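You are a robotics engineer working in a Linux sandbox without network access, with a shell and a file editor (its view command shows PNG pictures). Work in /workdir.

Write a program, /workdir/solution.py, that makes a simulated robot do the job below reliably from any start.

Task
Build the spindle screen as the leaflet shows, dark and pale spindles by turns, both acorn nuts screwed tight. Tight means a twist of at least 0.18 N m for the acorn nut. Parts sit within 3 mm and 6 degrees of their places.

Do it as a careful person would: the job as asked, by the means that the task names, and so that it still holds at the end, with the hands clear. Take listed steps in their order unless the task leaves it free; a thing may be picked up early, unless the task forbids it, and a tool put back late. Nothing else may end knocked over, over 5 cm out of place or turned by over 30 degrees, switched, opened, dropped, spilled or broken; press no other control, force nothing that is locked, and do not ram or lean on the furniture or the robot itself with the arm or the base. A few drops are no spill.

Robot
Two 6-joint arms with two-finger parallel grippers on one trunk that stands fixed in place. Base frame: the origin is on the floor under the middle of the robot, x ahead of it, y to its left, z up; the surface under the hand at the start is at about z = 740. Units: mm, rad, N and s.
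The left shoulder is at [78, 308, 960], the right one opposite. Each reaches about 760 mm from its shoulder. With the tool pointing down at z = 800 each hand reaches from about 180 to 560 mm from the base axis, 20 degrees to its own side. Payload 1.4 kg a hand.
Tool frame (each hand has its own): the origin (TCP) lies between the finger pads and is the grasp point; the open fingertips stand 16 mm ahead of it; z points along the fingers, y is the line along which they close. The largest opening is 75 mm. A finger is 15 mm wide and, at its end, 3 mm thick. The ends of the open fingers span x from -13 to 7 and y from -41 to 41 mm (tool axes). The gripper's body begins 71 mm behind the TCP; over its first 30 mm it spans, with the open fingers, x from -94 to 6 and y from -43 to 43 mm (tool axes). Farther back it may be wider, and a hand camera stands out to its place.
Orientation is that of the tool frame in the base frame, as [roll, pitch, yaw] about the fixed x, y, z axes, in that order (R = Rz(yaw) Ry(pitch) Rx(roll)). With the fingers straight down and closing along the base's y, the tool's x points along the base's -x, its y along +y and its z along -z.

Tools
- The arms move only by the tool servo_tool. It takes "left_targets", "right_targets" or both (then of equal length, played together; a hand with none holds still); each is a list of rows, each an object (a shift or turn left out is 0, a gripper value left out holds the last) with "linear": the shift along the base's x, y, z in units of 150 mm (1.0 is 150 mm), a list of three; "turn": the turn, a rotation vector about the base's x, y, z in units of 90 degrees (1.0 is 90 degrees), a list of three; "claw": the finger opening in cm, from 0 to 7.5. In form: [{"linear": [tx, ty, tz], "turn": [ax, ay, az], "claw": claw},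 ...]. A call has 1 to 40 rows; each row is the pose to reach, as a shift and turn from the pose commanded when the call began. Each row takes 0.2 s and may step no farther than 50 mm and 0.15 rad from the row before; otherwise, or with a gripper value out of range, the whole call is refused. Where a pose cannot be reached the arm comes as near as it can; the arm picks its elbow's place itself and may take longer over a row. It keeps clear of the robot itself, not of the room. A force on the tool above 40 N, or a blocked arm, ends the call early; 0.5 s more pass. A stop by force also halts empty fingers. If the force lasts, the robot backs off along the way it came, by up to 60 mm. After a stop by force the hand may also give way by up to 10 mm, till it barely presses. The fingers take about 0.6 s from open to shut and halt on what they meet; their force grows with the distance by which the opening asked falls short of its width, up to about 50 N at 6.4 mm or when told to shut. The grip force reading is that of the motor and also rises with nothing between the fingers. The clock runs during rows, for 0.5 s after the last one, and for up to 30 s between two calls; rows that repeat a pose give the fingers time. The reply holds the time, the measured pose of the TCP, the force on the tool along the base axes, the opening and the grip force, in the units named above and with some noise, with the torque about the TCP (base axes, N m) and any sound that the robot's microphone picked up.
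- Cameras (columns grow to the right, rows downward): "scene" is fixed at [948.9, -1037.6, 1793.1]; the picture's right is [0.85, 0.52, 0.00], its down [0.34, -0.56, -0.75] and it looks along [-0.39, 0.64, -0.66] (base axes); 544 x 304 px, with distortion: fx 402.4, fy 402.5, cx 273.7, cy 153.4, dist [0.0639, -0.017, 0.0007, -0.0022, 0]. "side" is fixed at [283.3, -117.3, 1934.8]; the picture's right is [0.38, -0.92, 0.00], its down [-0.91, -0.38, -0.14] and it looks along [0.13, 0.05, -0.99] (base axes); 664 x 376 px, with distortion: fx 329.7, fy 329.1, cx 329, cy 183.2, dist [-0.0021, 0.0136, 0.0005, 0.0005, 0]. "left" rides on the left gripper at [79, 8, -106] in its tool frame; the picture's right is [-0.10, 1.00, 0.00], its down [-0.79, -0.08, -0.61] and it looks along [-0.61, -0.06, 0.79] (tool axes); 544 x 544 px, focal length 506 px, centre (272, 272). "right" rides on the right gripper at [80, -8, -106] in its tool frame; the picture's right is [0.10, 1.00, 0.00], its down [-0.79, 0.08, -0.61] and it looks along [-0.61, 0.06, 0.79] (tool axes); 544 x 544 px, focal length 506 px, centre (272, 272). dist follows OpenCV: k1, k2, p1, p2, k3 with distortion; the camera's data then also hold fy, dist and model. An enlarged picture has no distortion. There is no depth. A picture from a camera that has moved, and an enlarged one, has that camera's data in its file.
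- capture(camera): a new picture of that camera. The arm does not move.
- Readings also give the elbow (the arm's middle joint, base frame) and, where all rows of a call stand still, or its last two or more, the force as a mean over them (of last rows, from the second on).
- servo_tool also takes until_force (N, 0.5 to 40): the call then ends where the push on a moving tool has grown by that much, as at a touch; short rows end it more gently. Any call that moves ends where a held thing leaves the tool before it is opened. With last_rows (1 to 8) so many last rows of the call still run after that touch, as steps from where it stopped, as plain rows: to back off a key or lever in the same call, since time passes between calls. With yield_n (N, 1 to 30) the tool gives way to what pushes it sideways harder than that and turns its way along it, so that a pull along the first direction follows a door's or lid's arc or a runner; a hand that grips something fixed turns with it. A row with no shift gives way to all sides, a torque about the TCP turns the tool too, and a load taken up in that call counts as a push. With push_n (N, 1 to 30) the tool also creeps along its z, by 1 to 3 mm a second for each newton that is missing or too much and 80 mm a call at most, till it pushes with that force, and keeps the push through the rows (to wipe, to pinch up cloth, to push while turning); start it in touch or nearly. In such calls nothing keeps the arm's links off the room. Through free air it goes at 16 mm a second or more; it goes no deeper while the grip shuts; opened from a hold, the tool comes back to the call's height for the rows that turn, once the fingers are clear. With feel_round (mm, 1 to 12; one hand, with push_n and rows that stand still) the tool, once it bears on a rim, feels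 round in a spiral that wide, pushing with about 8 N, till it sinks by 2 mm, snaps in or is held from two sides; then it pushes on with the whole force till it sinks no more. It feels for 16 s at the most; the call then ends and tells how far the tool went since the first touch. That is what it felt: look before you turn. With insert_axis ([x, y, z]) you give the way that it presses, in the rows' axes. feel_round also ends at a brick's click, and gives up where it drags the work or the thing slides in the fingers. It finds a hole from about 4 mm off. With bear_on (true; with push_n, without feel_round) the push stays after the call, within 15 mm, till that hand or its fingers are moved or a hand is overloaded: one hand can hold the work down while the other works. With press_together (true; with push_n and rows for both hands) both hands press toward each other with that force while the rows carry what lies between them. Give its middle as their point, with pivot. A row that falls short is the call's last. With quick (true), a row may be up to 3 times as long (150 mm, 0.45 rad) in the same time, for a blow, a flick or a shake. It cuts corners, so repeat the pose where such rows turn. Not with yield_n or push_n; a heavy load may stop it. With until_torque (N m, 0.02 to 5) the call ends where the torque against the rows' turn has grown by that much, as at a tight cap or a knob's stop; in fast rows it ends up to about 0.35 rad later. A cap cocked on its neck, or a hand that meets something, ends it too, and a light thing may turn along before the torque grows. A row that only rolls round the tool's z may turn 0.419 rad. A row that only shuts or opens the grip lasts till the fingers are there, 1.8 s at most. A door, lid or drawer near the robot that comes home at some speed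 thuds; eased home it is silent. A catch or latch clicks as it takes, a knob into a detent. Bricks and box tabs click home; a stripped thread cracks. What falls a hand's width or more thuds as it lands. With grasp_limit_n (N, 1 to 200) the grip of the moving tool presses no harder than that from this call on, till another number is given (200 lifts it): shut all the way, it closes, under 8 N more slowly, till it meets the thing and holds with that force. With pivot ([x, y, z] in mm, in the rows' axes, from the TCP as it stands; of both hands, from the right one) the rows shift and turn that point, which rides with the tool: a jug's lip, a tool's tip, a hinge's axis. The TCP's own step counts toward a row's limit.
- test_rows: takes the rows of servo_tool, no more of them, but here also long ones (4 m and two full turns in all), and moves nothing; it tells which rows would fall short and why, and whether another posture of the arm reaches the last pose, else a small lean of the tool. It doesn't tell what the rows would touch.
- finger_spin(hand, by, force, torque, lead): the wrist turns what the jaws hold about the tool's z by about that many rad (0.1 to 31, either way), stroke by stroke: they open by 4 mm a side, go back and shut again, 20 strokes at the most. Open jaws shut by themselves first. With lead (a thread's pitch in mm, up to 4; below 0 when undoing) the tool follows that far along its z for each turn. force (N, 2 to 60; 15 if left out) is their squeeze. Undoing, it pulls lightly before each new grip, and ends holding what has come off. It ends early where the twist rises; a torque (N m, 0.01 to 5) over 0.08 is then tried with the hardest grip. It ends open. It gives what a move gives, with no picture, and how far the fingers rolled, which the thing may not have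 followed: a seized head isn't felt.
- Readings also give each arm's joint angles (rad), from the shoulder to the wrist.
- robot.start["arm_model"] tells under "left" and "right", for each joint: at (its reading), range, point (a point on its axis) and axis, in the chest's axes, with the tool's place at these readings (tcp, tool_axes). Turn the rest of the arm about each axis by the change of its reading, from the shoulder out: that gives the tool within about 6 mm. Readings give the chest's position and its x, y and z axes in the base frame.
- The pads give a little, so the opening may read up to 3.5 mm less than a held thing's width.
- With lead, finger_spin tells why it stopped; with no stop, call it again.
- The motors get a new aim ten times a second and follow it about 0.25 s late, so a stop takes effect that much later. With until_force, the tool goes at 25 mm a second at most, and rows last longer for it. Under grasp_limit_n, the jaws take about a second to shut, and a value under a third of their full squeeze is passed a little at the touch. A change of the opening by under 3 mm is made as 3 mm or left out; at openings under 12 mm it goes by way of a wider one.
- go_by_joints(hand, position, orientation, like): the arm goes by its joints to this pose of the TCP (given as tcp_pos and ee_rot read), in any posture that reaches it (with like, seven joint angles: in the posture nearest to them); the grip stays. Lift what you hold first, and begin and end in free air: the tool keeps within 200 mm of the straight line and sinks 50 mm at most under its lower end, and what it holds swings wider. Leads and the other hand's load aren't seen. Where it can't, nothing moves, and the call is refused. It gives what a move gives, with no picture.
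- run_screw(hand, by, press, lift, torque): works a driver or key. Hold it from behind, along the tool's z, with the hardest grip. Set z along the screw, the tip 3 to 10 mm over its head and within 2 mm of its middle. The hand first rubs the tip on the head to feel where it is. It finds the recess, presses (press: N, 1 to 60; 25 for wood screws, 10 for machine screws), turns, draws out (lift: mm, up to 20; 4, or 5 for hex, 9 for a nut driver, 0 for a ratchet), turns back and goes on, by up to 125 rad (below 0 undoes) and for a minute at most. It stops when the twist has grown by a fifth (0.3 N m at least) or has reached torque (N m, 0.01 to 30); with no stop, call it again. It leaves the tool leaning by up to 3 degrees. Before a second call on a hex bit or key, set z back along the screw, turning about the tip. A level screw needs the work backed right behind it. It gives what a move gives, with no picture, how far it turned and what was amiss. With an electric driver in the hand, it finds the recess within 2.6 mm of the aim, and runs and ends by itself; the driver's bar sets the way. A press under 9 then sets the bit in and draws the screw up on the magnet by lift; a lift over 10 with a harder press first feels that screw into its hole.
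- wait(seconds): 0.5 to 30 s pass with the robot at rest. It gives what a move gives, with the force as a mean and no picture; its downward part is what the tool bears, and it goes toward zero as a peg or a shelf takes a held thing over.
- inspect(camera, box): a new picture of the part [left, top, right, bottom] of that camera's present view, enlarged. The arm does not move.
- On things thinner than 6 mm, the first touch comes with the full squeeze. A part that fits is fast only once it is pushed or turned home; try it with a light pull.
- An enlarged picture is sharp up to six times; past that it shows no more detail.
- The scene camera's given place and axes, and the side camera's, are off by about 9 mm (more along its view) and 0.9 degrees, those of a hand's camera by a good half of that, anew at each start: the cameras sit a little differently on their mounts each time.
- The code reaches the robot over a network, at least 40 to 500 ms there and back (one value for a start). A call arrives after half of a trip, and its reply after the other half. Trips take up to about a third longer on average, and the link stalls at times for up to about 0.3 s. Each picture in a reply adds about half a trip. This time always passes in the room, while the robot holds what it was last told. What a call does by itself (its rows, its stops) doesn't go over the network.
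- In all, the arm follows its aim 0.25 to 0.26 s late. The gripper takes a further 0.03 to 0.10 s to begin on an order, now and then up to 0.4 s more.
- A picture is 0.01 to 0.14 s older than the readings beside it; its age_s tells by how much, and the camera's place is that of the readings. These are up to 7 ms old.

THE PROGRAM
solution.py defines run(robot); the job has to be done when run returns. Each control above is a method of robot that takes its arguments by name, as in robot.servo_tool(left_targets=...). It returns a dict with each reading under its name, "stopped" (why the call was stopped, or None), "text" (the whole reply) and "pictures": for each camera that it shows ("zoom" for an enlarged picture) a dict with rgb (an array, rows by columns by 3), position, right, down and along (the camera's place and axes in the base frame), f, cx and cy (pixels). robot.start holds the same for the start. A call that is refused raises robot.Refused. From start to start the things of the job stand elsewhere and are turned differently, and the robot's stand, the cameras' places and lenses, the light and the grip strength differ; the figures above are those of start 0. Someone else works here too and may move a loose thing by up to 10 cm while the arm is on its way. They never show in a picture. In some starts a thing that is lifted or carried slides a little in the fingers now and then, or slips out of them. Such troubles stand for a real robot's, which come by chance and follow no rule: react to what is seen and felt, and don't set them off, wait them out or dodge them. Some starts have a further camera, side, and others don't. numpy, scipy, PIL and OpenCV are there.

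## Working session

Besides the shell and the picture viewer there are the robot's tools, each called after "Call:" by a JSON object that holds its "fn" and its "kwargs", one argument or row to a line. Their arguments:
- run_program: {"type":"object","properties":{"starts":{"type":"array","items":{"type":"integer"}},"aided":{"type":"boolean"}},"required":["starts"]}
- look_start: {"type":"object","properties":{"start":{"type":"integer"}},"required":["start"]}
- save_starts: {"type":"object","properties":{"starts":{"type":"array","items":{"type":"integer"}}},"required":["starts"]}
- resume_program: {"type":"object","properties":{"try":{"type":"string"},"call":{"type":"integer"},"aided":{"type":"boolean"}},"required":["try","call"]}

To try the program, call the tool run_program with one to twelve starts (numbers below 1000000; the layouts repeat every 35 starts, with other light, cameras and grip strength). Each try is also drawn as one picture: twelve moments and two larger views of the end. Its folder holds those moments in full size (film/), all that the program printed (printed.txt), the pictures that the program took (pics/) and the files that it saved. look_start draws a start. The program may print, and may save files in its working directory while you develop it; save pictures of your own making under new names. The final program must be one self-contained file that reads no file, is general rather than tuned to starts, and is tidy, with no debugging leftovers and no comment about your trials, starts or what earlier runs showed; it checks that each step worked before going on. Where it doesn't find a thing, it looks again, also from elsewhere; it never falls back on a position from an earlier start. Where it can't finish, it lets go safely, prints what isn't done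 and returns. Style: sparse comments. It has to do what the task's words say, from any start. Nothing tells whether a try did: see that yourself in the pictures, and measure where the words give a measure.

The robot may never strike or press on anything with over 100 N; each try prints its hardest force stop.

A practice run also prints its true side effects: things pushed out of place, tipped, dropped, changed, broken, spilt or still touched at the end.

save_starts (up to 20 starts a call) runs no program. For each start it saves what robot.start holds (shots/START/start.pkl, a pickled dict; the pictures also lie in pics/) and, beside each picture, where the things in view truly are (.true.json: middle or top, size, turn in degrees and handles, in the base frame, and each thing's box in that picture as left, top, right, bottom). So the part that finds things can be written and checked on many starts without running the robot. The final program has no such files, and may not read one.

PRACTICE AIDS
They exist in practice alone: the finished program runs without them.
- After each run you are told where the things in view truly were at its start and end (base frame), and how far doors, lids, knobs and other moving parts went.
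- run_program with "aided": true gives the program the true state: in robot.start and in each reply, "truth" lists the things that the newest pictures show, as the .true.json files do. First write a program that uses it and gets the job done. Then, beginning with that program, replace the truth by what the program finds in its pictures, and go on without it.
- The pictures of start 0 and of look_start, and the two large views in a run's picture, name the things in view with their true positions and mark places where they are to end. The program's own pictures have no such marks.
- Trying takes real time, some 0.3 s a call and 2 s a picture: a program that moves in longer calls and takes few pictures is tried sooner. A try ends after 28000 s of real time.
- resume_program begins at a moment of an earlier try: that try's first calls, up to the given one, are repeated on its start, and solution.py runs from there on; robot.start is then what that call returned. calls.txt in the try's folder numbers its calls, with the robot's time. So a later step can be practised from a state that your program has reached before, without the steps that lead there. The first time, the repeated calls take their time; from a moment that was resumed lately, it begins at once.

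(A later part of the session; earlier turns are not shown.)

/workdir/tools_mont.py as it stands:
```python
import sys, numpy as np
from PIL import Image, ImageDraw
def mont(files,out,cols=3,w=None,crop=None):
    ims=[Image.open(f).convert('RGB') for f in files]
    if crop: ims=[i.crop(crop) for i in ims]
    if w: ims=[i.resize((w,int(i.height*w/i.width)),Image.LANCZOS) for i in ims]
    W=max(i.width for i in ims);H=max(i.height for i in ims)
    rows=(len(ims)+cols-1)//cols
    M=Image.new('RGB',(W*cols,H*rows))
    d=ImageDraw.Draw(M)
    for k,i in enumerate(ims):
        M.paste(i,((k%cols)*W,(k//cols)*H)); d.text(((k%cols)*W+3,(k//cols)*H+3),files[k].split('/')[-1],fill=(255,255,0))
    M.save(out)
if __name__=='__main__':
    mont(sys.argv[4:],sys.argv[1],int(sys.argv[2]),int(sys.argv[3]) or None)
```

Call:
{"fn": "run_program", "kwargs": {
  "starts": [1191,1194,1196,1200,1201,1205,1206,1209,1214,1216,1217,1223]
}}

```text
start 1191: the program ran to its end; ended at 2024 s after 915 calls; force stops 0; side effects: none; picture: runs/028_start1191/film.png
truly, at the start (base frame, mm): screen plinth middle [601.0, -79.0, 843.0], turned 93.0 degrees; bobbin spindle middle [400.0, -259.0, 789.0], turned -83.0 degrees; ball spindle middle [532.0, 286.0, 789.0], turned -106.0 degrees; bobbin spindle middle [406.0, -309.0, 789.0], turned -83.0 degrees; ball spindle middle [546.0, 334.0, 789.0], turned -106.0 degrees; ball spindle middle [518.0, 238.0, 789.0], turned -106.0 degrees; bobbin spindle middle [411.0, -359.0, 789.0], turned -83.0 degrees; ball spindle middle [504.0, 190.0, 789.0], turned -106.0 degrees; bobbin spindle middle [417.0, -408.0, 789.0], turned -83.0 degrees; ball spindle middle [592.0, 294.0, 789.0], turned -106.0 degrees; ball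 spindle middle [578.0, 246.0, 789.0], turned -106.0 degrees; bobbin spindle middle [463.0, -327.0, 789.0], turned -83.0 degrees; ball spindle middle [564.0, 198.0, 789.0], turned -106.0 degrees; bobbin spindle middle [469.0, -377.0, 789.0], turned -83.0 degrees; pierced rail middle [398.0, 74.0, 751.0], turned -88.0 degrees; inlaid rail middle [336.0, -10.0, 751.0], turned -87.0 degrees
truly, at the end (base frame, mm): screen plinth middle [372.0, 79.0, 843.0], turned 100.0 degrees; bobbin spindle middle [386.0, -4.0, 803.0], turned -80.0 degrees; ball spindle middle [393.0, -45.0, 803.0], turned -154.0 degrees; bobbin spindle middle [365.0, 120.0, 883.0], turned -19.0 degrees; ball spindle middle [371.0, 78.0, 883.0], turned -169.0 degrees; ball spindle middle [357.0, 161.0, 883.0], turned -95.0 degrees; bobbin spindle middle [372.0, 78.0, 803.0], turned -63.0 degrees; ball spindle middle [350.0, 203.0, 803.0], turned -124.0 degrees; bobbin spindle middle [378.0, 37.0, 883.0], turned -21.0 degrees; ball spindle middle [379.0, 38.0, 803.0], turned -141.0 degrees; ball spindle middle [364.0, 120.0, 803.0], turned -142.0 degrees; bobbin spindle middle [393.0, -46.0, 883.0], turned -20.0 degrees; ball spindle middle [386.0, -5.0, 883.0], turned -155.0 degrees; bobbin spindle middle [357.0, 162.0, 803.0], turned 12.0 degrees; pierced rail middle [371.0, 78.0, 843.0], turned -80.0 degrees; inlaid rail middle [371.0, 78.0, 923.0], turned -80.0 degrees
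Trouble: the pierced rail slipped out of the fingers.
The screen is built and both nuts are tight.

start 1194: the program ran to its end; ended at 1782 s after 855 calls; force stops 0; side effects: none; picture: runs/028_start1194/film.png
truly, at the start (base frame, mm): screen plinth middle [444.0, 98.0, 843.0], turned -91.0 degrees; bobbin spindle middle [294.0, -179.0, 789.0], turned -64.0 degrees; ball spindle middle [470.0, 443.0, 789.0], turned -85.0 degrees; bobbin spindle middle [315.0, -224.0, 789.0], turned -64.0 degrees; ball spindle middle [465.0, 492.0, 789.0], turned -85.0 degrees; ball spindle middle [474.0, 393.0, 789.0], turned -85.0 degrees; bobbin spindle middle [337.0, -269.0, 789.0], turned -64.0 degrees; ball spindle middle [479.0, 343.0, 789.0], turned -85.0 degrees; bobbin spindle middle [359.0, -314.0, 789.0], turned -64.0 degrees; ball spindle middle [522.0, 472.0, 789.0], turned -85.0 degrees; ball spindle middle [527.0, 423.0, 789.0], turned -85.0 degrees; bobbin spindle middle [376.0, -223.0, 789.0], turned -64.0 degrees; ball spindle middle [531.0, 373.0, 789.0], turned -85.0 degrees; bobbin spindle middle [397.0, -268.0, 789.0], turned -64.0 degrees; pierced rail middle [355.0, 165.0, 751.0], turned -90.0 degrees; inlaid rail middle [294.0, 149.0, 751.0], turned -90.0 degrees
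truly, at the end (base frame, mm): screen plinth middle [433.0, 51.0, 843.0], turned -90.0 degrees; bobbin spindle middle [433.0, -33.0, 803.0], turned -74.0 degrees; ball spindle middle [434.0, 93.0, 803.0], turned -135.0 degrees; bobbin spindle middle [434.0, 134.0, 803.0], turned -1.0 degrees; ball spindle middle [434.0, 176.0, 803.0], turned -150.0 degrees; ball spindle middle [434.0, 135.0, 883.0], turned -92.0 degrees; bobbin spindle middle [433.0, 10.0, 883.0], turned -31.0 degrees; ball spindle middle [433.0, -76.0, 803.0], turned -150.0 degrees; bobbin spindle middle [434.0, 177.0, 883.0], turned -32.0 degrees; ball spindle middle [433.0, 9.0, 803.0], turned -149.0 degrees; ball spindle middle [434.0, 52.0, 883.0], turned -105.0 degrees; bobbin spindle middle [433.0, -75.0, 883.0], turned -45.0 degrees; ball spindle middle [433.0, -33.0, 883.0], turned -150.0 degrees; bobbin spindle middle [433.0, 93.0, 883.0], turned -30.0 degrees; pierced rail middle [433.0, 51.0, 843.0], turned -90.0 degrees; inlaid rail middle [433.0, 51.0, 923.0], turned -90.0 degrees
The screen is built and both nuts are tight.

start 1196: the program ran to its end; ended at 1628 s after 834 calls; force stops 0; side effects: none; picture: runs/028_start1196/film.png
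truly, at the start (base frame, mm): screen plinth middle [425.0, 3.0, 843.0], turned 85.0 degrees; bobbin spindle middle [439.0, -278.0, 789.0], turned -102.0 degrees; ball spindle middle [326.0, 369.0, 789.0], turned -65.0 degrees; bobbin spindle middle [429.0, -327.0, 789.0], turned -102.0 degrees; ball spindle middle [304.0, 415.0, 789.0], turned -65.0 degrees; ball spindle middle [347.0, 324.0, 789.0], turned -65.0 degrees; bobbin spindle middle [418.0, -375.0, 789.0], turned -102.0 degrees; ball spindle middle [368.0, 279.0, 789.0], turned -65.0 degrees; bobbin spindle middle [408.0, -424.0, 789.0], turned -102.0 degrees; ball spindle middle [365.0, 415.0, 789.0], turned -65.0 degrees; ball spindle middle [386.0, 370.0, 789.0], turned -65.0 degrees; bobbin spindle middle [477.0, -363.0, 789.0], turned -102.0 degrees; ball spindle middle [407.0, 325.0, 789.0], turned -65.0 degrees; bobbin spindle middle [467.0, -411.0, 789.0], turned -102.0 degrees; pierced rail middle [301.0, -116.0, 751.0], turned -88.0 degrees; inlaid rail middle [223.0, 93.0, 751.0], turned -87.0 degrees
truly, at the end (base frame, mm): screen plinth middle [423.0, 4.0, 843.0], turned 84.0 degrees; bobbin spindle middle [423.0, 4.0, 803.0], turned -34.0 degrees; ball spindle middle [423.0, 4.0, 883.0], turned -111.0 degrees; bobbin spindle middle [418.0, -38.0, 883.0], turned -66.0 degrees; ball spindle middle [432.0, 88.0, 883.0], turned -112.0 degrees; ball spindle middle [418.0, -38.0, 803.0], turned -129.0 degrees; bobbin spindle middle [414.0, -80.0, 803.0], turned -95.0 degrees; ball spindle middle [410.0, -121.0, 803.0], turned -155.0 degrees; bobbin spindle middle [427.0, 45.0, 883.0], turned -36.0 degrees; ball spindle middle [436.0, 129.0, 803.0], turned -126.0 degrees; ball spindle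 middle [427.0, 46.0, 803.0], turned -112.0 degrees; bobbin spindle middle [432.0, 87.0, 803.0], turned -21.0 degrees; ball spindle middle [413.0, -80.0, 883.0], turned -157.0 degrees; bobbin spindle middle [410.0, -121.0, 883.0], turned -51.0 degrees; pierced rail middle [423.0, 4.0, 843.0], turned -96.0 degrees; inlaid rail middle [422.0, 4.0, 923.0], turned -96.0 degrees
Trouble: the nut is not where it was.
The screen is built and both nuts are tight.

start 1200: the program ran to its end; ended at 1616 s after 830 calls; force stops 0; side effects: none; picture: runs/028_start1200/film.png
truly, at the start (base frame, mm): screen plinth middle [550.0, -94.0, 843.0], turned -84.0 degrees; bobbin spindle middle [563.0, -409.0, 789.0], turned -123.0 degrees; ball spindle middle [419.0, 280.0, 789.0], turned -83.0 degrees; bobbin spindle middle [536.0, -451.0, 789.0], turned -123.0 degrees; ball spindle middle [413.0, 330.0, 789.0], turned -83.0 degrees; ball spindle middle [425.0, 230.0, 789.0], turned -83.0 degrees; bobbin spindle middle [509.0, -494.0, 789.0], turned -123.0 degrees; ball spindle middle [431.0, 181.0, 789.0], turned -83.0 degrees; bobbin spindle middle [482.0, -536.0, 789.0], turned -123.0 degrees; ball spindle middle [471.0, 311.0, 789.0], turned -83.0 degrees; ball spindle middle [477.0, 262.0, 789.0], turned -83.0 degrees; bobbin spindle middle [568.0, -502.0, 789.0], turned -123.0 degrees; ball spindle middle [483.0, 212.0, 789.0], turned -83.0 degrees; bobbin spindle middle [541.0, -544.0, 789.0], turned -123.0 degrees; pierced rail middle [413.0, -73.0, 751.0], turned -91.0 degrees; inlaid rail middle [303.0, -103.0, 751.0], turned -102.0 degrees
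truly, at the end (base frame, mm): screen plinth middle [348.0, -85.0, 843.0], turned -90.0 degrees; bobbin spindle middle [347.0, -127.0, 883.0], turned -77.0 degrees; ball spindle middle [348.0, -85.0, 883.0], turned -149.0 degrees; bobbin spindle middle [348.0, -169.0, 803.0], turned -105.0 degrees; ball spindle middle [347.0, -211.0, 803.0], turned -151.0 degrees; ball spindle middle [348.0, -127.0, 803.0], turned -135.0 degrees; bobbin spindle middle [348.0, -211.0, 883.0], turned -57.0 degrees; ball spindle middle [347.0, -169.0, 883.0], turned -168.0 degrees; bobbin spindle middle [348.0, -85.0, 803.0], turned -91.0 degrees; ball spindle middle [348.0, -2.0, 883.0], turned -165.0 degrees; ball spindle middle [348.0, 41.0, 803.0], turned -121.0 degrees; bobbin spindle middle [348.0, 41.0, 883.0], turned -32.0 degrees; ball spindle middle [348.0, -43.0, 803.0], turned -120.0 degrees; bobbin spindle middle [348.0, -43.0, 883.0], turned -44.0 degrees; pierced rail middle [348.0, -85.0, 843.0], turned -90.0 degrees; inlaid rail middle [348.0, -85.0, 923.0], turned -90.0 degrees
The screen is built and both nuts are tight.

start 1201: the program ran to its end; ended at 1288 s after 699 calls; force stops 0; side effects: none; picture: runs/028_start1201/film.png
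truly, at the start (base frame, mm): screen plinth middle [509.0, -23.0, 843.0], turned -92.0 degrees; bobbin spindle middle [488.0, -289.0, 789.0], turned -102.0 degrees; ball spindle middle [387.0, 366.0, 789.0], turned -106.0 degrees; bobbin spindle middle [477.0, -338.0, 789.0], turned -102.0 degrees; ball spindle middle [402.0, 413.0, 789.0], turned -106.0 degrees; ball spindle middle [373.0, 318.0, 789.0], turned -106.0 degrees; bobbin spindle middle [466.0, -387.0, 789.0], turned -102.0 degrees; ball spindle middle [359.0, 270.0, 789.0], turned -106.0 degrees; bobbin spindle middle [456.0, -436.0, 789.0], turned -102.0 degrees; ball spindle middle [447.0, 374.0, 789.0], turned -106.0 degrees; ball spindle middle [433.0, 326.0, 789.0], turned -106.0 degrees; bobbin spindle middle [526.0, -374.0, 789.0], turned -102.0 degrees; ball spindle middle [419.0, 278.0, 789.0], turned -106.0 degrees; bobbin spindle middle [515.0, -423.0, 789.0], turned -102.0 degrees; pierced rail middle [279.0, -60.0, 751.0], turned -78.0 degrees; inlaid rail middle [180.0, -16.0, 751.0], turned 93.0 degrees
truly, at the end (base frame, mm): screen plinth middle [394.0, -168.0, 843.0], turned -117.0 degrees; bobbin spindle middle [394.0, -168.0, 803.0], turned -55.0 degrees; ball spindle middle [375.0, -205.0, 803.0], turned 166.0 degrees; bobbin spindle middle [413.0, -130.0, 883.0], turned -73.0 degrees; ball spindle middle [413.0, -130.0, 803.0], turned 170.0 degrees; ball spindle middle [336.0, -280.0, 803.0], turned 178.0 degrees; bobbin spindle middle [355.0, -242.0, 803.0], turned -113.0 degrees; ball spindle middle [356.0, -242.0, 883.0], turned 146.0 degrees; bobbin spindle middle [425.0, -341.0, 748.0], turned -159.0 degrees; ball spindle middle [251.0, -95.0, 748.0], turned 71.0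 degrees; ball spindle middle [394.0, -168.0, 883.0], turned 148.0 degrees; bobbin spindle middle [224.0, -202.0, 748.0], turned 60.0 degrees; ball spindle middle [452.0, -56.0, 803.0], turned -161.0 degrees; bobbin spindle middle [433.0, -93.0, 803.0], turned -42.0 degrees; pierced rail middle [394.0, -168.0, 843.0], turned -117.0 degrees; inlaid rail middle [267.0, -35.0, 763.0], turned 97.0 degrees
Trouble: the inlaid rail has been moved.
Trouble: the inlaid rail is not down on the spindles.
Trouble: the plinth is not where it was.
Trouble: the plinth is not where it was.
Trouble: there is no place for the nut.
Trouble: there is no place for the nut.
Trouble: there is no place for the nut.
Stopped at the inlaid rail: there is no place for the nut. Not done: the inlaid rail, the first nut, the second nut, tightening the nuts, checking the screen, clearing the hands.

start 1205: the program ran to its end; ended at 1912 s after 913 calls; force stops 0; side effects: none; picture: runs/028_start1205/film.png
truly, at the start (base frame, mm): screen plinth middle [605.0, 77.0, 843.0], turned 178.0 degrees; bobbin spindle middle [541.0, -178.0, 789.0], turned -103.0 degrees; ball spindle middle [516.0, 293.0, 789.0], turned -94.0 degrees; bobbin spindle middle [530.0, -226.0, 789.0], turned -103.0 degrees; ball spindle middle [519.0, 343.0, 789.0], turned -94.0 degrees; ball spindle middle [512.0, 243.0, 789.0], turned -94.0 degrees; bobbin spindle middle [519.0, -275.0, 789.0], turned -103.0 degrees; ball spindle middle [509.0, 193.0, 789.0], turned -94.0 degrees; bobbin spindle middle [508.0, -324.0, 789.0], turned -103.0 degrees; ball spindle middle [572.0, 314.0, 789.0], turned -94.0 degrees; ball spindle middle [569.0, 264.0, 789.0], turned -94.0 degrees; bobbin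 spindle middle [578.0, -263.0, 789.0], turned -103.0 degrees; ball spindle middle [566.0, 214.0, 789.0], turned -94.0 degrees; bobbin spindle middle [567.0, -312.0, 789.0], turned -103.0 degrees; pierced rail middle [229.0, 80.0, 751.0], turned -91.0 degrees; inlaid rail middle [286.0, 71.0, 751.0], turned -88.0 degrees
truly, at the end (base frame, mm): screen plinth middle [357.0, -95.0, 843.0], turned -91.0 degrees; bobbin spindle middle [358.0, -53.0, 883.0], turned -77.0 degrees; ball spindle middle [355.0, -221.0, 803.0], turned -152.0 degrees; bobbin spindle middle [354.0, -221.0, 883.0], turned -60.0 degrees; ball spindle middle [357.0, -137.0, 803.0], turned -165.0 degrees; ball spindle middle [360.0, 31.0, 803.0], turned -107.0 degrees; bobbin spindle middle [359.0, -11.0, 803.0], turned -30.0 degrees; ball spindle middle [358.0, -95.0, 883.0], turned -151.0 degrees; bobbin spindle middle [360.0, 31.0, 883.0], turned -45.0 degrees; ball spindle middle [356.0, -180.0, 883.0], turned -166.0 degrees; ball spindle middle [358.0, -53.0, 803.0], turned -136.0 degrees; bobbin spindle middle [357.0, -95.0, 803.0], turned -106.0 degrees; ball spindle middle [359.0, -11.0, 883.0], turned -166.0 degrees; bobbin spindle middle [355.0, -179.0, 803.0], turned -105.0 degrees; pierced rail middle [357.0, -95.0, 843.0], turned -91.0 degrees; inlaid rail middle [358.0, -95.0, 923.0], turned -91.0 degrees
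The screen is built and both nuts are tight.

start 1206: the program ran to its end; ended at 2044 s after 917 calls; force stops 0; side effects: none; picture: runs/028_start1206/film.png
truly, at the start (base frame, mm): screen plinth middle [543.0, 8.0, 843.0], turned -172.0 degrees; bobbin spindle middle [457.0, -274.0, 789.0], turned -69.0 degrees; ball spindle middle [375.0, 281.0, 789.0], turned -99.0 degrees; bobbin spindle middle [476.0, -321.0, 789.0], turned -69.0 degrees; ball spindle middle [383.0, 331.0, 789.0], turned -99.0 degrees; ball spindle middle [367.0, 232.0, 789.0], turned -99.0 degrees; bobbin spindle middle [494.0, -367.0, 789.0], turned -69.0 degrees; ball spindle middle [359.0, 183.0, 789.0], turned -99.0 degrees; bobbin spindle middle [512.0, -414.0, 789.0], turned -69.0 degrees; ball spindle middle [433.0, 297.0, 789.0], turned -99.0 degrees; ball spindle middle [425.0, 248.0, 789.0], turned -99.0 degrees; bobbin spindle middle [536.0, -324.0, 789.0], turned -69.0 degrees; ball spindle middle [417.0, 199.0, 789.0], turned -99.0 degrees; bobbin spindle middle [554.0, -371.0, 789.0], turned -69.0 degrees; pierced rail middle [209.0, 161.0, 751.0], turned 90.0 degrees; inlaid rail middle [222.0, -281.0, 751.0], turned -101.0 degrees
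truly, at the end (base frame, mm): screen plinth middle [357.0, -85.0, 843.0], turned -102.0 degrees; bobbin spindle middle [340.0, -167.0, 803.0], turned -25.0 degrees; ball spindle middle [357.0, -85.0, 883.0], turned -177.0 degrees; bobbin spindle middle [365.0, -44.0, 883.0], turned -29.0 degrees; ball spindle middle [331.0, -208.0, 803.0], turned -176.0 degrees; ball spindle middle [365.0, -44.0, 803.0], turned -148.0 degrees; bobbin spindle middle [330.0, -207.0, 883.0], turned -27.0 degrees; ball spindle middle [349.0, -126.0, 803.0], turned -131.0 degrees; bobbin spindle middle [348.0, -126.0, 883.0], turned -29.0 degrees; ball spindle middle [374.0, -3.0, 883.0], turned -116.0 degrees; ball spindle middle [382.0, 38.0, 803.0], turned -132.0 degrees; bobbin spindle middle [374.0, -3.0, 803.0], turned 2.0 degrees; ball spindle middle [339.0, -167.0, 883.0], turned -161.0 degrees; bobbin spindle middle [382.0, 39.0, 883.0], turned 1.0 degrees; pierced rail middle [357.0, -85.0, 843.0], turned 78.0 degrees; inlaid rail middle [356.0, -85.0, 923.0], turned -102.0 degrees
Trouble: the right arm was stopped on its way.
The screen is built and both nuts are tight.

start 1209: the program ran to its end; ended at 1719 s after 849 calls; force stops 0; side effects: none; picture: runs/028_start1209/film.png
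truly, at the start (base frame, mm): screen plinth middle [471.0, 9.0, 843.0], turned 99.0 degrees; bobbin spindle middle [532.0, -302.0, 789.0], turned -128.0 degrees; ball spindle middle [463.0, 380.0, 789.0], turned -115.0 degrees; bobbin spindle middle [501.0, -342.0, 789.0], turned -128.0 degrees; ball spindle middle [484.0, 426.0, 789.0], turned -115.0 degrees; ball spindle middle [442.0, 335.0, 789.0], turned -115.0 degrees; bobbin spindle middle [471.0, -381.0, 789.0], turned -128.0 degrees; ball spindle middle [421.0, 290.0, 789.0], turned -115.0 degrees; bobbin spindle middle [440.0, -421.0, 789.0], turned -128.0 degrees; ball spindle middle [523.0, 380.0, 789.0], turned -115.0 degrees; ball spindle middle [502.0, 335.0, 789.0], turned -115.0 degrees; bobbin spindle middle [530.0, -395.0, 789.0], turned -128.0 degrees; ball spindle middle [481.0, 289.0, 789.0], turned -115.0 degrees; bobbin spindle middle [499.0, -435.0, 789.0], turned -128.0 degrees; pierced rail middle [313.0, 78.0, 751.0], turned 92.0 degrees; inlaid rail middle [199.0, 3.0, 751.0], turned 97.0 degrees
truly, at the end (base frame, mm): screen plinth middle [418.0, -3.0, 843.0], turned 90.0 degrees; bobbin spindle middle [417.0, 39.0, 883.0], turned -77.0 degrees; ball spindle middle [418.0, 80.0, 883.0], turned -121.0 degrees; bobbin spindle middle [418.0, 81.0, 803.0], turned -45.0 degrees; ball spindle middle [418.0, 39.0, 803.0], turned -165.0 degrees; ball spindle middle [418.0, -45.0, 803.0], turned -165.0 degrees; bobbin spindle middle [417.0, -4.0, 803.0], turned -46.0 degrees; ball spindle middle [417.0, -130.0, 803.0], turned 179.0 degrees; bobbin spindle middle [418.0, -87.0, 803.0], turned -107.0 degrees; ball spindle middle [417.0, -88.0, 883.0], turned 166.0 degrees; ball spindle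 middle [417.0, 122.0, 803.0], turned -150.0 degrees; bobbin spindle middle [418.0, 122.0, 883.0], turned -75.0 degrees; ball spindle middle [417.0, -4.0, 883.0], turned -180.0 degrees; bobbin spindle middle [417.0, -130.0, 883.0], turned -60.0 degrees; pierced rail middle [417.0, -4.0, 843.0], turned 90.0 degrees; inlaid rail middle [417.0, -4.0, 923.0], turned 90.0 degrees
The screen is built and both nuts are tight.

start 1214: the program ran to its end; ended at 1632 s after 871 calls; force stops 0; side effects: none; picture: runs/028_start1214/film.png
truly, at the start (base frame, mm): screen plinth middle [537.0, 196.0, 843.0], turned -91.0 degrees; bobbin spindle middle [384.0, -175.0, 789.0], turned -86.0 degrees; ball spindle middle [367.0, 463.0, 789.0], turned -93.0 degrees; bobbin spindle middle [388.0, -225.0, 789.0], turned -86.0 degrees; ball spindle middle [369.0, 513.0, 789.0], turned -93.0 degrees; ball spindle middle [365.0, 413.0, 789.0], turned -93.0 degrees; bobbin spindle middle [392.0, -274.0, 789.0], turned -86.0 degrees; ball spindle middle [362.0, 363.0, 789.0], turned -93.0 degrees; bobbin spindle middle [396.0, -324.0, 789.0], turned -86.0 degrees; ball spindle middle [423.0, 485.0, 789.0], turned -93.0 degrees; ball spindle middle [421.0, 435.0, 789.0], turned -93.0 degrees; bobbin spindle middle [445.0, -245.0, 789.0], turned -86.0 degrees; ball spindle middle [418.0, 386.0, 789.0], turned -93.0 degrees; bobbin spindle middle [449.0, -295.0, 789.0], turned -86.0 degrees; pierced rail middle [345.0, 79.0, 751.0], turned -95.0 degrees; inlaid rail middle [254.0, 47.0, 751.0], turned -81.0 degrees
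truly, at the end (base frame, mm): screen plinth middle [394.0, 72.0, 843.0], turned -105.0 degrees; bobbin spindle middle [372.0, -8.0, 803.0], turned -60.0 degrees; ball spindle middle [394.0, 73.0, 883.0], turned -136.0 degrees; bobbin spindle middle [416.0, 154.0, 803.0], turned -48.0 degrees; ball spindle middle [416.0, 154.0, 883.0], turned -151.0 degrees; ball spindle middle [372.0, -8.0, 883.0], turned -137.0 degrees; bobbin spindle middle [394.0, 73.0, 803.0], turned -29.0 degrees; ball spindle middle [360.0, -49.0, 803.0], turned -180.0 degrees; bobbin spindle middle [405.0, 113.0, 883.0], turned -29.0 degrees; ball spindle middle [427.0, 194.0, 803.0], turned -167.0 degrees; ball spindle middle [405.0, 113.0, 803.0], turned -152.0 degrees; bobbin spindle middle [360.0, -49.0, 883.0], turned -30.0 degrees; ball spindle middle [383.0, 32.0, 803.0], turned -152.0 degrees; bobbin spindle middle [383.0, 32.0, 883.0], turned -43.0 degrees; pierced rail middle [394.0, 72.0, 843.0], turned -105.0 degrees; inlaid rail middle [394.0, 72.0, 923.0], turned -105.0 degrees
Trouble: the inlaid rail slipped out of the fingers.
The screen is built and both nuts are tight.

start 1216: the program ran to its end; ended at 1660 s after 834 calls; force stops 0; side effects: none; picture: runs/028_start1216/film.png
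truly, at the start (base frame, mm): screen plinth middle [418.0, 65.0, 843.0], turned -82.0 degrees; bobbin spindle middle [316.0, -241.0, 789.0], turned -77.0 degrees; ball spindle middle [411.0, 422.0, 789.0], turned -81.0 degrees; bobbin spindle middle [327.0, -290.0, 789.0], turned -77.0 degrees; ball spindle middle [403.0, 471.0, 789.0], turned -81.0 degrees; ball spindle middle [419.0, 372.0, 789.0], turned -81.0 degrees; bobbin spindle middle [339.0, -338.0, 789.0], turned -77.0 degrees; ball spindle middle [427.0, 323.0, 789.0], turned -81.0 degrees; bobbin spindle middle [350.0, -387.0, 789.0], turned -77.0 degrees; ball spindle middle [461.0, 455.0, 789.0], turned -81.0 degrees; ball spindle middle [469.0, 406.0, 789.0], turned -81.0 degrees; bobbin spindle middle [387.0, -302.0, 789.0], turned -77.0 degrees; ball spindle middle [477.0, 356.0, 789.0], turned -81.0 degrees; bobbin spindle middle [398.0, -350.0, 789.0], turned -77.0 degrees; pierced rail middle [270.0, 119.0, 751.0], turned -92.0 degrees; inlaid rail middle [185.0, 19.0, 751.0], turned -88.0 degrees
truly, at the end (base frame, mm): screen plinth middle [428.0, 64.0, 843.0], turned -80.0 degrees; bobbin spindle middle [413.0, 147.0, 803.0], turned -3.0 degrees; ball spindle middle [444.0, -18.0, 883.0], turned -172.0 degrees; bobbin spindle middle [452.0, -59.0, 883.0], turned 26.0 degrees; ball spindle middle [421.0, 105.0, 803.0], turned -124.0 degrees; ball spindle middle [451.0, -60.0, 803.0], turned -139.0 degrees; bobbin spindle middle [406.0, 189.0, 883.0], turned -3.0 degrees; ball spindle middle [429.0, 64.0, 883.0], turned -154.0 degrees; bobbin spindle middle [436.0, 23.0, 883.0], turned -21.0 degrees; ball spindle middle [436.0, 23.0, 803.0], turned -139.0 degrees; ball spindle middle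 [414.0, 148.0, 883.0], turned -80.0 degrees; bobbin spindle middle [443.0, -18.0, 803.0], turned -64.0 degrees; ball spindle middle [406.0, 188.0, 803.0], turned -109.0 degrees; bobbin spindle middle [421.0, 106.0, 883.0], turned -18.0 degrees; pierced rail middle [428.0, 64.0, 843.0], turned -80.0 degrees; inlaid rail middle [429.0, 65.0, 923.0], turned -79.0 degrees
The screen is built and both nuts are tight.

start 1217: the program ran to its end; ended at 1597 s after 826 calls; force stops 0; side effects: none; picture: runs/028_start1217/film.png
truly, at the start (base frame, mm): screen plinth middle [581.0, 130.0, 843.0], turned 89.0 degrees; bobbin spindle middle [479.0, -216.0, 789.0], turned -71.0 degrees; ball spindle middle [343.0, 474.0, 789.0], turned -82.0 degrees; bobbin spindle middle [496.0, -263.0, 789.0], turned -71.0 degrees; ball spindle middle [337.0, 524.0, 789.0], turned -82.0 degrees; ball spindle middle [350.0, 425.0, 789.0], turned -82.0 degrees; bobbin spindle middle [512.0, -310.0, 789.0], turned -71.0 degrees; ball spindle middle [357.0, 375.0, 789.0], turned -82.0 degrees; bobbin spindle middle [529.0, -358.0, 789.0], turned -71.0 degrees; ball spindle middle [395.0, 506.0, 789.0], turned -82.0 degrees; ball spindle middle [401.0, 457.0, 789.0], turned -82.0 degrees; bobbin spindle middle [556.0, -269.0, 789.0], turned -71.0 degrees; ball spindle middle [408.0, 407.0, 789.0], turned -82.0 degrees; bobbin spindle middle [573.0, -316.0, 789.0], turned -71.0 degrees; pierced rail middle [451.0, 40.0, 751.0], turned -80.0 degrees; inlaid rail middle [322.0, 99.0, 751.0], turned -98.0 degrees
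truly, at the end (base frame, mm): screen plinth middle [413.0, 44.0, 843.0], turned 85.0 degrees; bobbin spindle middle [416.0, 84.0, 883.0], turned -35.0 degrees; ball spindle middle [406.0, -40.0, 883.0], turned 160.0 degrees; bobbin spindle middle [406.0, -40.0, 803.0], turned -80.0 degrees; ball spindle middle [423.0, 169.0, 803.0], turned -156.0 degrees; ball spindle middle [403.0, -82.0, 803.0], turned -169.0 degrees; bobbin spindle middle [422.0, 169.0, 883.0], turned -20.0 degrees; ball spindle middle [420.0, 127.0, 883.0], turned -107.0 degrees; bobbin spindle middle [402.0, -83.0, 883.0], turned -20.0 degrees; ball spindle middle [413.0, 43.0, 883.0], turned -127.0 degrees; ball spindle middle [410.0, 2.0, 803.0], turned -140.0 degrees; bobbin spindle middle [413.0, 43.0, 803.0], turned -5.0 degrees; ball spindle middle [416.0, 85.0, 803.0], turned -139.0 degrees; bobbin spindle middle [410.0, 1.0, 883.0], turned -35.0 degrees; pierced rail middle [413.0, 43.0, 843.0], turned -95.0 degrees; inlaid rail middle [412.0, 43.0, 923.0], turned -95.0 degrees
The screen is built and both nuts are tight.

start 1223: the program ran to its end; ended at 1540 s after 847 calls; force stops 0; side effects: none; picture: runs/028_start1223/film.png
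truly, at the start (base frame, mm): screen plinth middle [627.0, -6.0, 843.0], turned -90.0 degrees; bobbin spindle middle [442.0, -209.0, 789.0], turned -97.0 degrees; ball spindle middle [492.0, 353.0, 789.0], turned -58.0 degrees; bobbin spindle middle [436.0, -259.0, 789.0], turned -97.0 degrees; ball spindle middle [466.0, 396.0, 789.0], turned -58.0 degrees; ball spindle middle [518.0, 311.0, 789.0], turned -58.0 degrees; bobbin spindle middle [429.0, -308.0, 789.0], turned -97.0 degrees; ball spindle middle [544.0, 268.0, 789.0], turned -58.0 degrees; bobbin spindle middle [423.0, -358.0, 789.0], turned -97.0 degrees; ball spindle middle [525.0, 404.0, 789.0], turned -58.0 degrees; ball spindle middle [552.0, 361.0, 789.0], turned -58.0 degrees; bobbin spindle middle [487.0, -291.0, 789.0], turned -97.0 degrees; ball spindle middle [578.0, 319.0, 789.0], turned -58.0 degrees; bobbin spindle middle [481.0, -340.0, 789.0], turned -97.0 degrees; pierced rail middle [465.0, 35.0, 751.0], turned -77.0 degrees; inlaid rail middle [354.0, 56.0, 751.0], turned -86.0 degrees
truly, at the end (base frame, mm): screen plinth middle [390.0, 57.0, 843.0], turned -89.0 degrees; bobbin spindle middle [392.0, 15.0, 883.0], turned -58.0 degrees; ball spindle middle [388.0, 183.0, 803.0], turned -89.0 degrees; bobbin spindle middle [389.0, 141.0, 803.0], turned -31.0 degrees; ball spindle middle [393.0, -69.0, 803.0], turned -133.0 degrees; ball spindle middle [392.0, 15.0, 803.0], turned -102.0 degrees; bobbin spindle middle [388.0, 183.0, 883.0], turned -30.0 degrees; ball spindle middle [392.0, -27.0, 883.0], turned -118.0 degrees; bobbin spindle middle [394.0, -69.0, 883.0], turned -44.0 degrees; ball spindle middle [389.0, 99.0, 803.0], turned -103.0 degrees; ball spindle middle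 [391.0, 57.0, 883.0], turned -58.0 degrees; bobbin spindle middle [390.0, 99.0, 883.0], turned -45.0 degrees; ball spindle middle [389.0, 141.0, 883.0], turned -59.0 degrees; bobbin spindle middle [391.0, 58.0, 803.0], turned -13.0 degrees; pierced rail middle [391.0, 57.0, 843.0], turned -89.0 degrees; inlaid rail middle [391.0, 57.0, 923.0], turned -89.0 degrees
The screen is built and both nuts are tight.
```

```bash
cd /workdir; cat runs/028_start1201/printed.txt; ls runs/028_start1201 runs/028_start1201/film; ls runs/028_start1201/pics | tail -5; ls runs/028_start1201/pics | wc -l; tail -n 5 runs/028_start1201/calls.txt | cut -c1-300
```

```text
Trouble: the inlaid rail has been moved.
Trouble: the inlaid rail is not down on the spindles.
Trouble: the plinth is not where it was.
Trouble: the plinth is not where it was.
Trouble: there is no place for the nut.
Trouble: there is no place for the nut.
Trouble: there is no place for the nut.
Stopped at the inlaid rail: there is no place for the nut. Not done: the inlaid rail, the first nut, the second nut, tightening the nuts, checking the screen, clearing the hands.
runs/028_start1201:
calls.txt
film
film.png
pics
printed.txt
solution.py

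runs/028_start1201/film:
00_0s.png
01_51s.png
02_93s.png
03_136s.png
04_204s.png
05_296s.png
06_453s.png
07_630s.png
08_825s.png
09_969s.png
10_1138s.png
11_1288s.png
739_right.png
745_right.json
745_right.png
754_right.json
754_right.png
318
695 1272.1 s servo_tool
696 1273.5 s servo_tool
697 1273.6 s capture
698 1284.9 s servo_tool
699 1288.3 s servo_tool
```

View /workdir/runs/028_start1201/film.png

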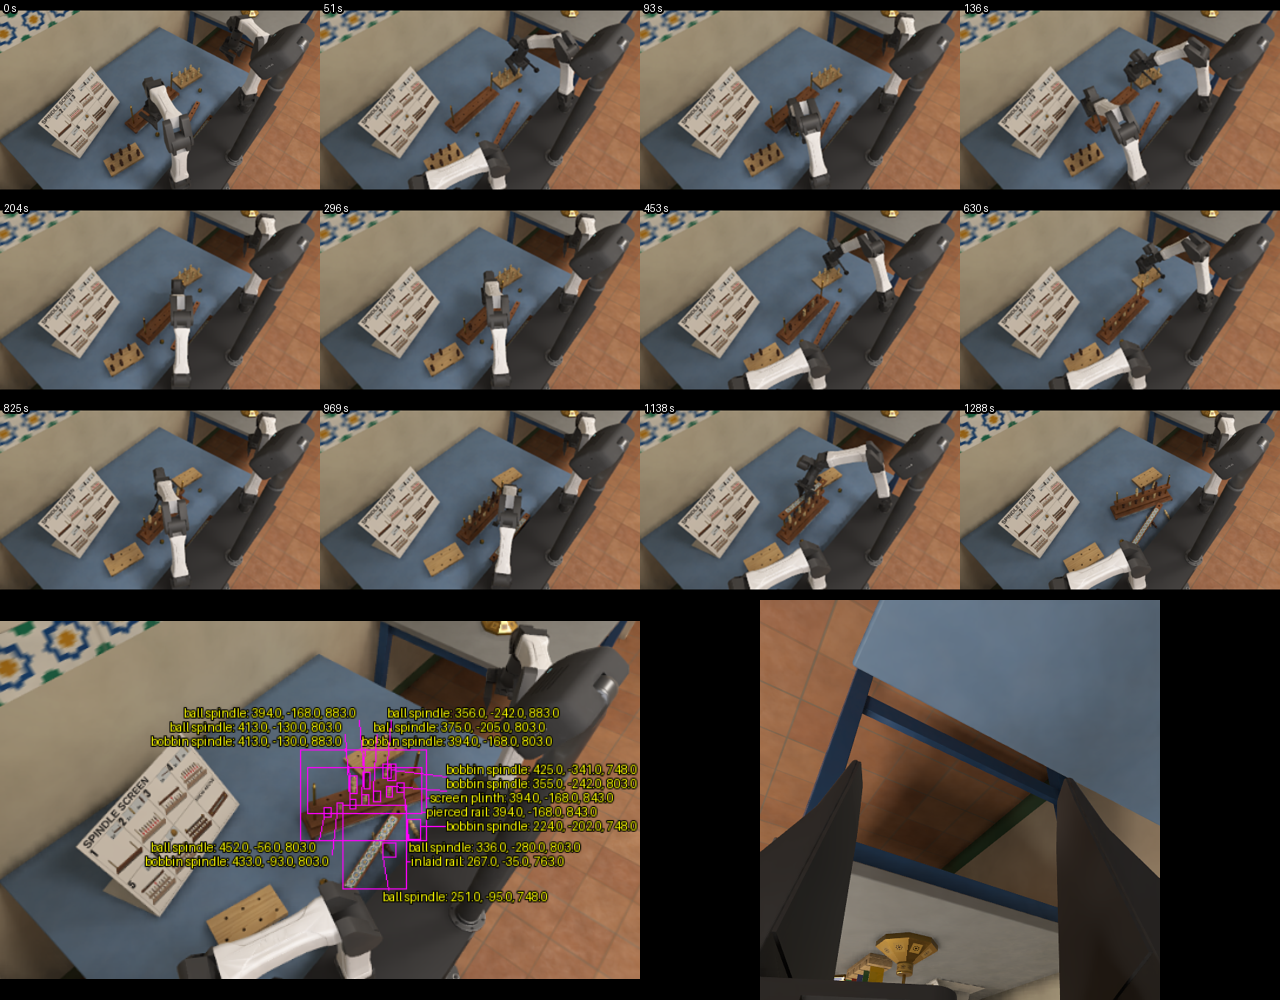

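```bash
cd /workdir/runs/028_start1201; ls pics/*.png | tail -42 | xargs -n1 basename | tr '\n' ' '; echo; sed -n '590,699p' calls.txt | awk '{printf "%s:%s:%s ", $1,$2,substr($4,1,3)}'; echo; cat pics/745_right.json | head -c 600; python /workdir/tools_mont.py /tmp/m.png 6 260 $(ls pics/*.png | tail -30)
```

```text
573_left.png 576_left.png 585_left.png 588_left.png 595_right.png 597_right.png 604_right.png 610_left.png 618_left.png 620_left.png 629_right.png 637_left.png 639_left.png 642_left.png 648_left.png 651_right.png 653_right.png 657_left.png 677_right.png 681_right.png 686_right.png 688_right.png 691_right.png 693_right.png 698_right.png 704_right.png 708_left.png 711_left.png 716_left.png 718_left.png 719_zoom.png 720_zoom.png 722_left.png 725_left.png 727_left.png 729_left.png 731_right.png 734_left.png 736_left.png 739_right.png 745_right.png 754_right.png 
590:1030.2:ser 591:1031.4:ser 592:1032.6:ser 593:1038.1:ser 594:1039.9:ser 595:1040.0:cap 596:1045.7:ser 597:1047.3:ser 598:1047.4:cap 599:1054.1:ser 600:1054.2:cap 601:1055.7:ser 602:1056.7:ser 603:1057.7:ser 604:1057.8:cap 605:1059.0:ser 606:1060.0:ser 607:1061.0:ser 608:1062.0:ser 609:1063.0:ser 610:1064.0:ser 611:1065.0:ser 612:1066.0:ser 613:1067.0:ser 614:1068.0:ser 615:1072.1:ser 616:1076.3:ser 617:1080.5:ser 618:1084.7:ser 619:1085.7:ser 620:1087.8:ser 621:1089.8:ser 622:1092.3:ser 623:1092.4:cap 624:1099.3:ser 625:1104.5:ser 626:1106.6:ser 627:1106.7:cap 628:1112.9:ser 629:1114.1:ser 630:1119.6:ser 631:1122.1:ser 632:1122.2:cap 633:1124.7:ser 634:1124.8:cap 635:1126.4:ser 636:1129.6:ser 637:1129.7:cap 638:1132.0:ser 639:1132.1:cap 640:1133.8:ser 641:1134.8:ser 642:1135.8:ser 643:1136.9:ser 644:1137.0:cap 645:1138.5:ser 646:1139.7:ser 647:1141.0:ser 648:1142.3:ser 649:1142.4:cap 650:1148.5:ser 651:1150.1:ser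 652:1151.3:ser 653:1151.4:cap 654:1159.4:ser 655:1160.8:ser 656:1160.9:cap 657:1167.7:ser 658:1169.7:ser 659:1175.4:ser 660:1179.8:ser 661:1179.9:cap 662:1184.4:ser 663:1184.5:cap 664:1186.4:ins 665:1189.1:ins 666:1194.2:ser 667:1194.2:cap 668:1199.3:ser 669:1199.4:cap 670:1205.3:ser 671:1205.3:cap 672:1209.2:ser 673:1209.3:cap 674:1212.2:ser 675:1212.3:cap 676:1218.4:ser 677:1221.6:ser 678:1221.7:cap 679:1227.8:ser 680:1227.8:cap 681:1235.6:ser 682:1239.0:ser 683:1239.1:cap 684:1241.6:ser 685:1242.8:ser 686:1243.8:ser 687:1245.0:ser 688:1246.8:ser 689:1246.9:cap 690:1253.5:ser 691:1254.7:ser 692:1260.3:ser 693:1263.9:ser 694:1269.5:ser 695:1272.1:ser 696:1273.5:ser 697:1273.6:cap 698:1284.9:ser 699:1288.3:ser 
{"position": [294.8, -182.1, 844.1], "right": [-0.9829, -0.1836, -0.0143], "down": [-0.0617, 0.2551, 0.965], "along": [-0.1736, 0.9494, -0.262], "f": 506.4, "cx": 272.0, "cy": 272.0, "age_s": 0.048}
```

View /tmp/m.png

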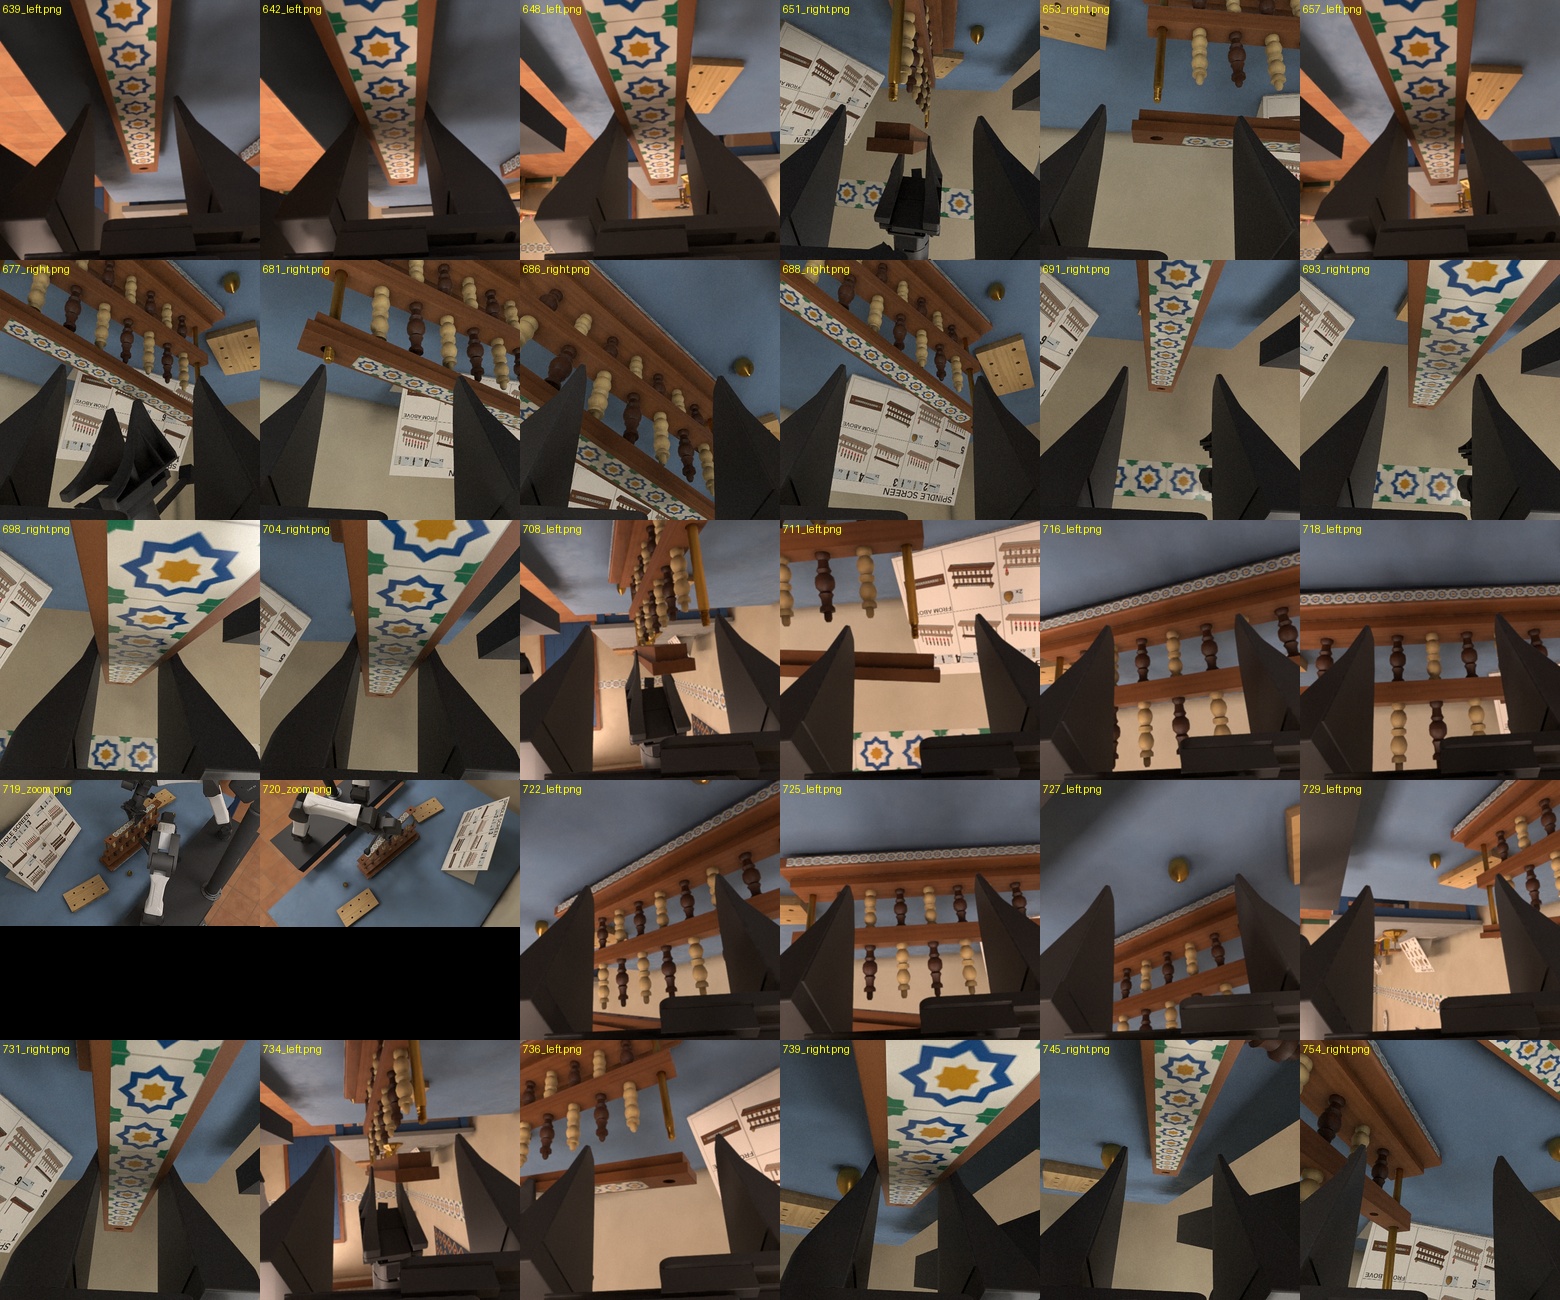

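```bash
cd /workdir/runs/028_start1201/pics; python /workdir/tools_mont.py /tmp/m.png 3 520 651_right.png 653_right.png 677_right.png 681_right.png 686_right.png 688_right.png 704_right.png 708_left.png 711_left.png; for f in 642_left 648_left 657_left 691_right 693_right 698_right 704_right 731_right; do echo $f $(cut -c1-150 $f.json); done
```

```text
642_left {"position": [228.3, 109.2, 811.5], "right": [0.9989, -0.0261, 0.0371], "down": [-0.0444, -0.3927, 0.9186], "along": [-0.0093, -0.9194, -0.3934], "f":
648_left {"position": [423.9, 111.0, 1035.1], "right": [0.9946, -0.1024, 0.0134], "down": [-0.0509, -0.3742, 0.9259], "along": [-0.0898, -0.9217, -0.3774], "f"
657_left {"position": [425.0, 110.1, 1025.6], "right": [0.9954, -0.0943, 0.0176], "down": [-0.0529, -0.3857, 0.9211], "along": [-0.0801, -0.9178, -0.3889], "f"
691_right {"position": [423.9, -176.7, 1005.9], "right": [-0.9977, -0.0654, -0.0148], "down": [-0.0218, 0.1092, 0.9937], "along": [-0.0633, 0.9919, -0.1104], "f
693_right {"position": [431.7, -156.8, 979.2], "right": [-0.996, -0.087, -0.0195], "down": [-0.0283, 0.1002, 0.9946], "along": [-0.0845, 0.9911, -0.1023], "f":
698_right {"position": [429.0, -145.1, 965.2], "right": [-0.9968, -0.0797, -0.008], "down": [-0.0178, 0.1231, 0.9922], "along": [-0.0782, 0.9892, -0.1241], "f":
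704_right {"position": [421.1, -148.6, 1007.4], "right": [-0.9966, -0.0674, 0.0484], "down": [0.0283, 0.2731, 0.9616], "along": [-0.078, 0.9596, -0.2702], "f":
731_right {"position": [428.6, -147.4, 1039.3], "right": [-0.9996, -0.0051, 0.0292], "down": [0.025, 0.3803, 0.9245], "along": [-0.0158, 0.9249, -0.38], "f": 50
```

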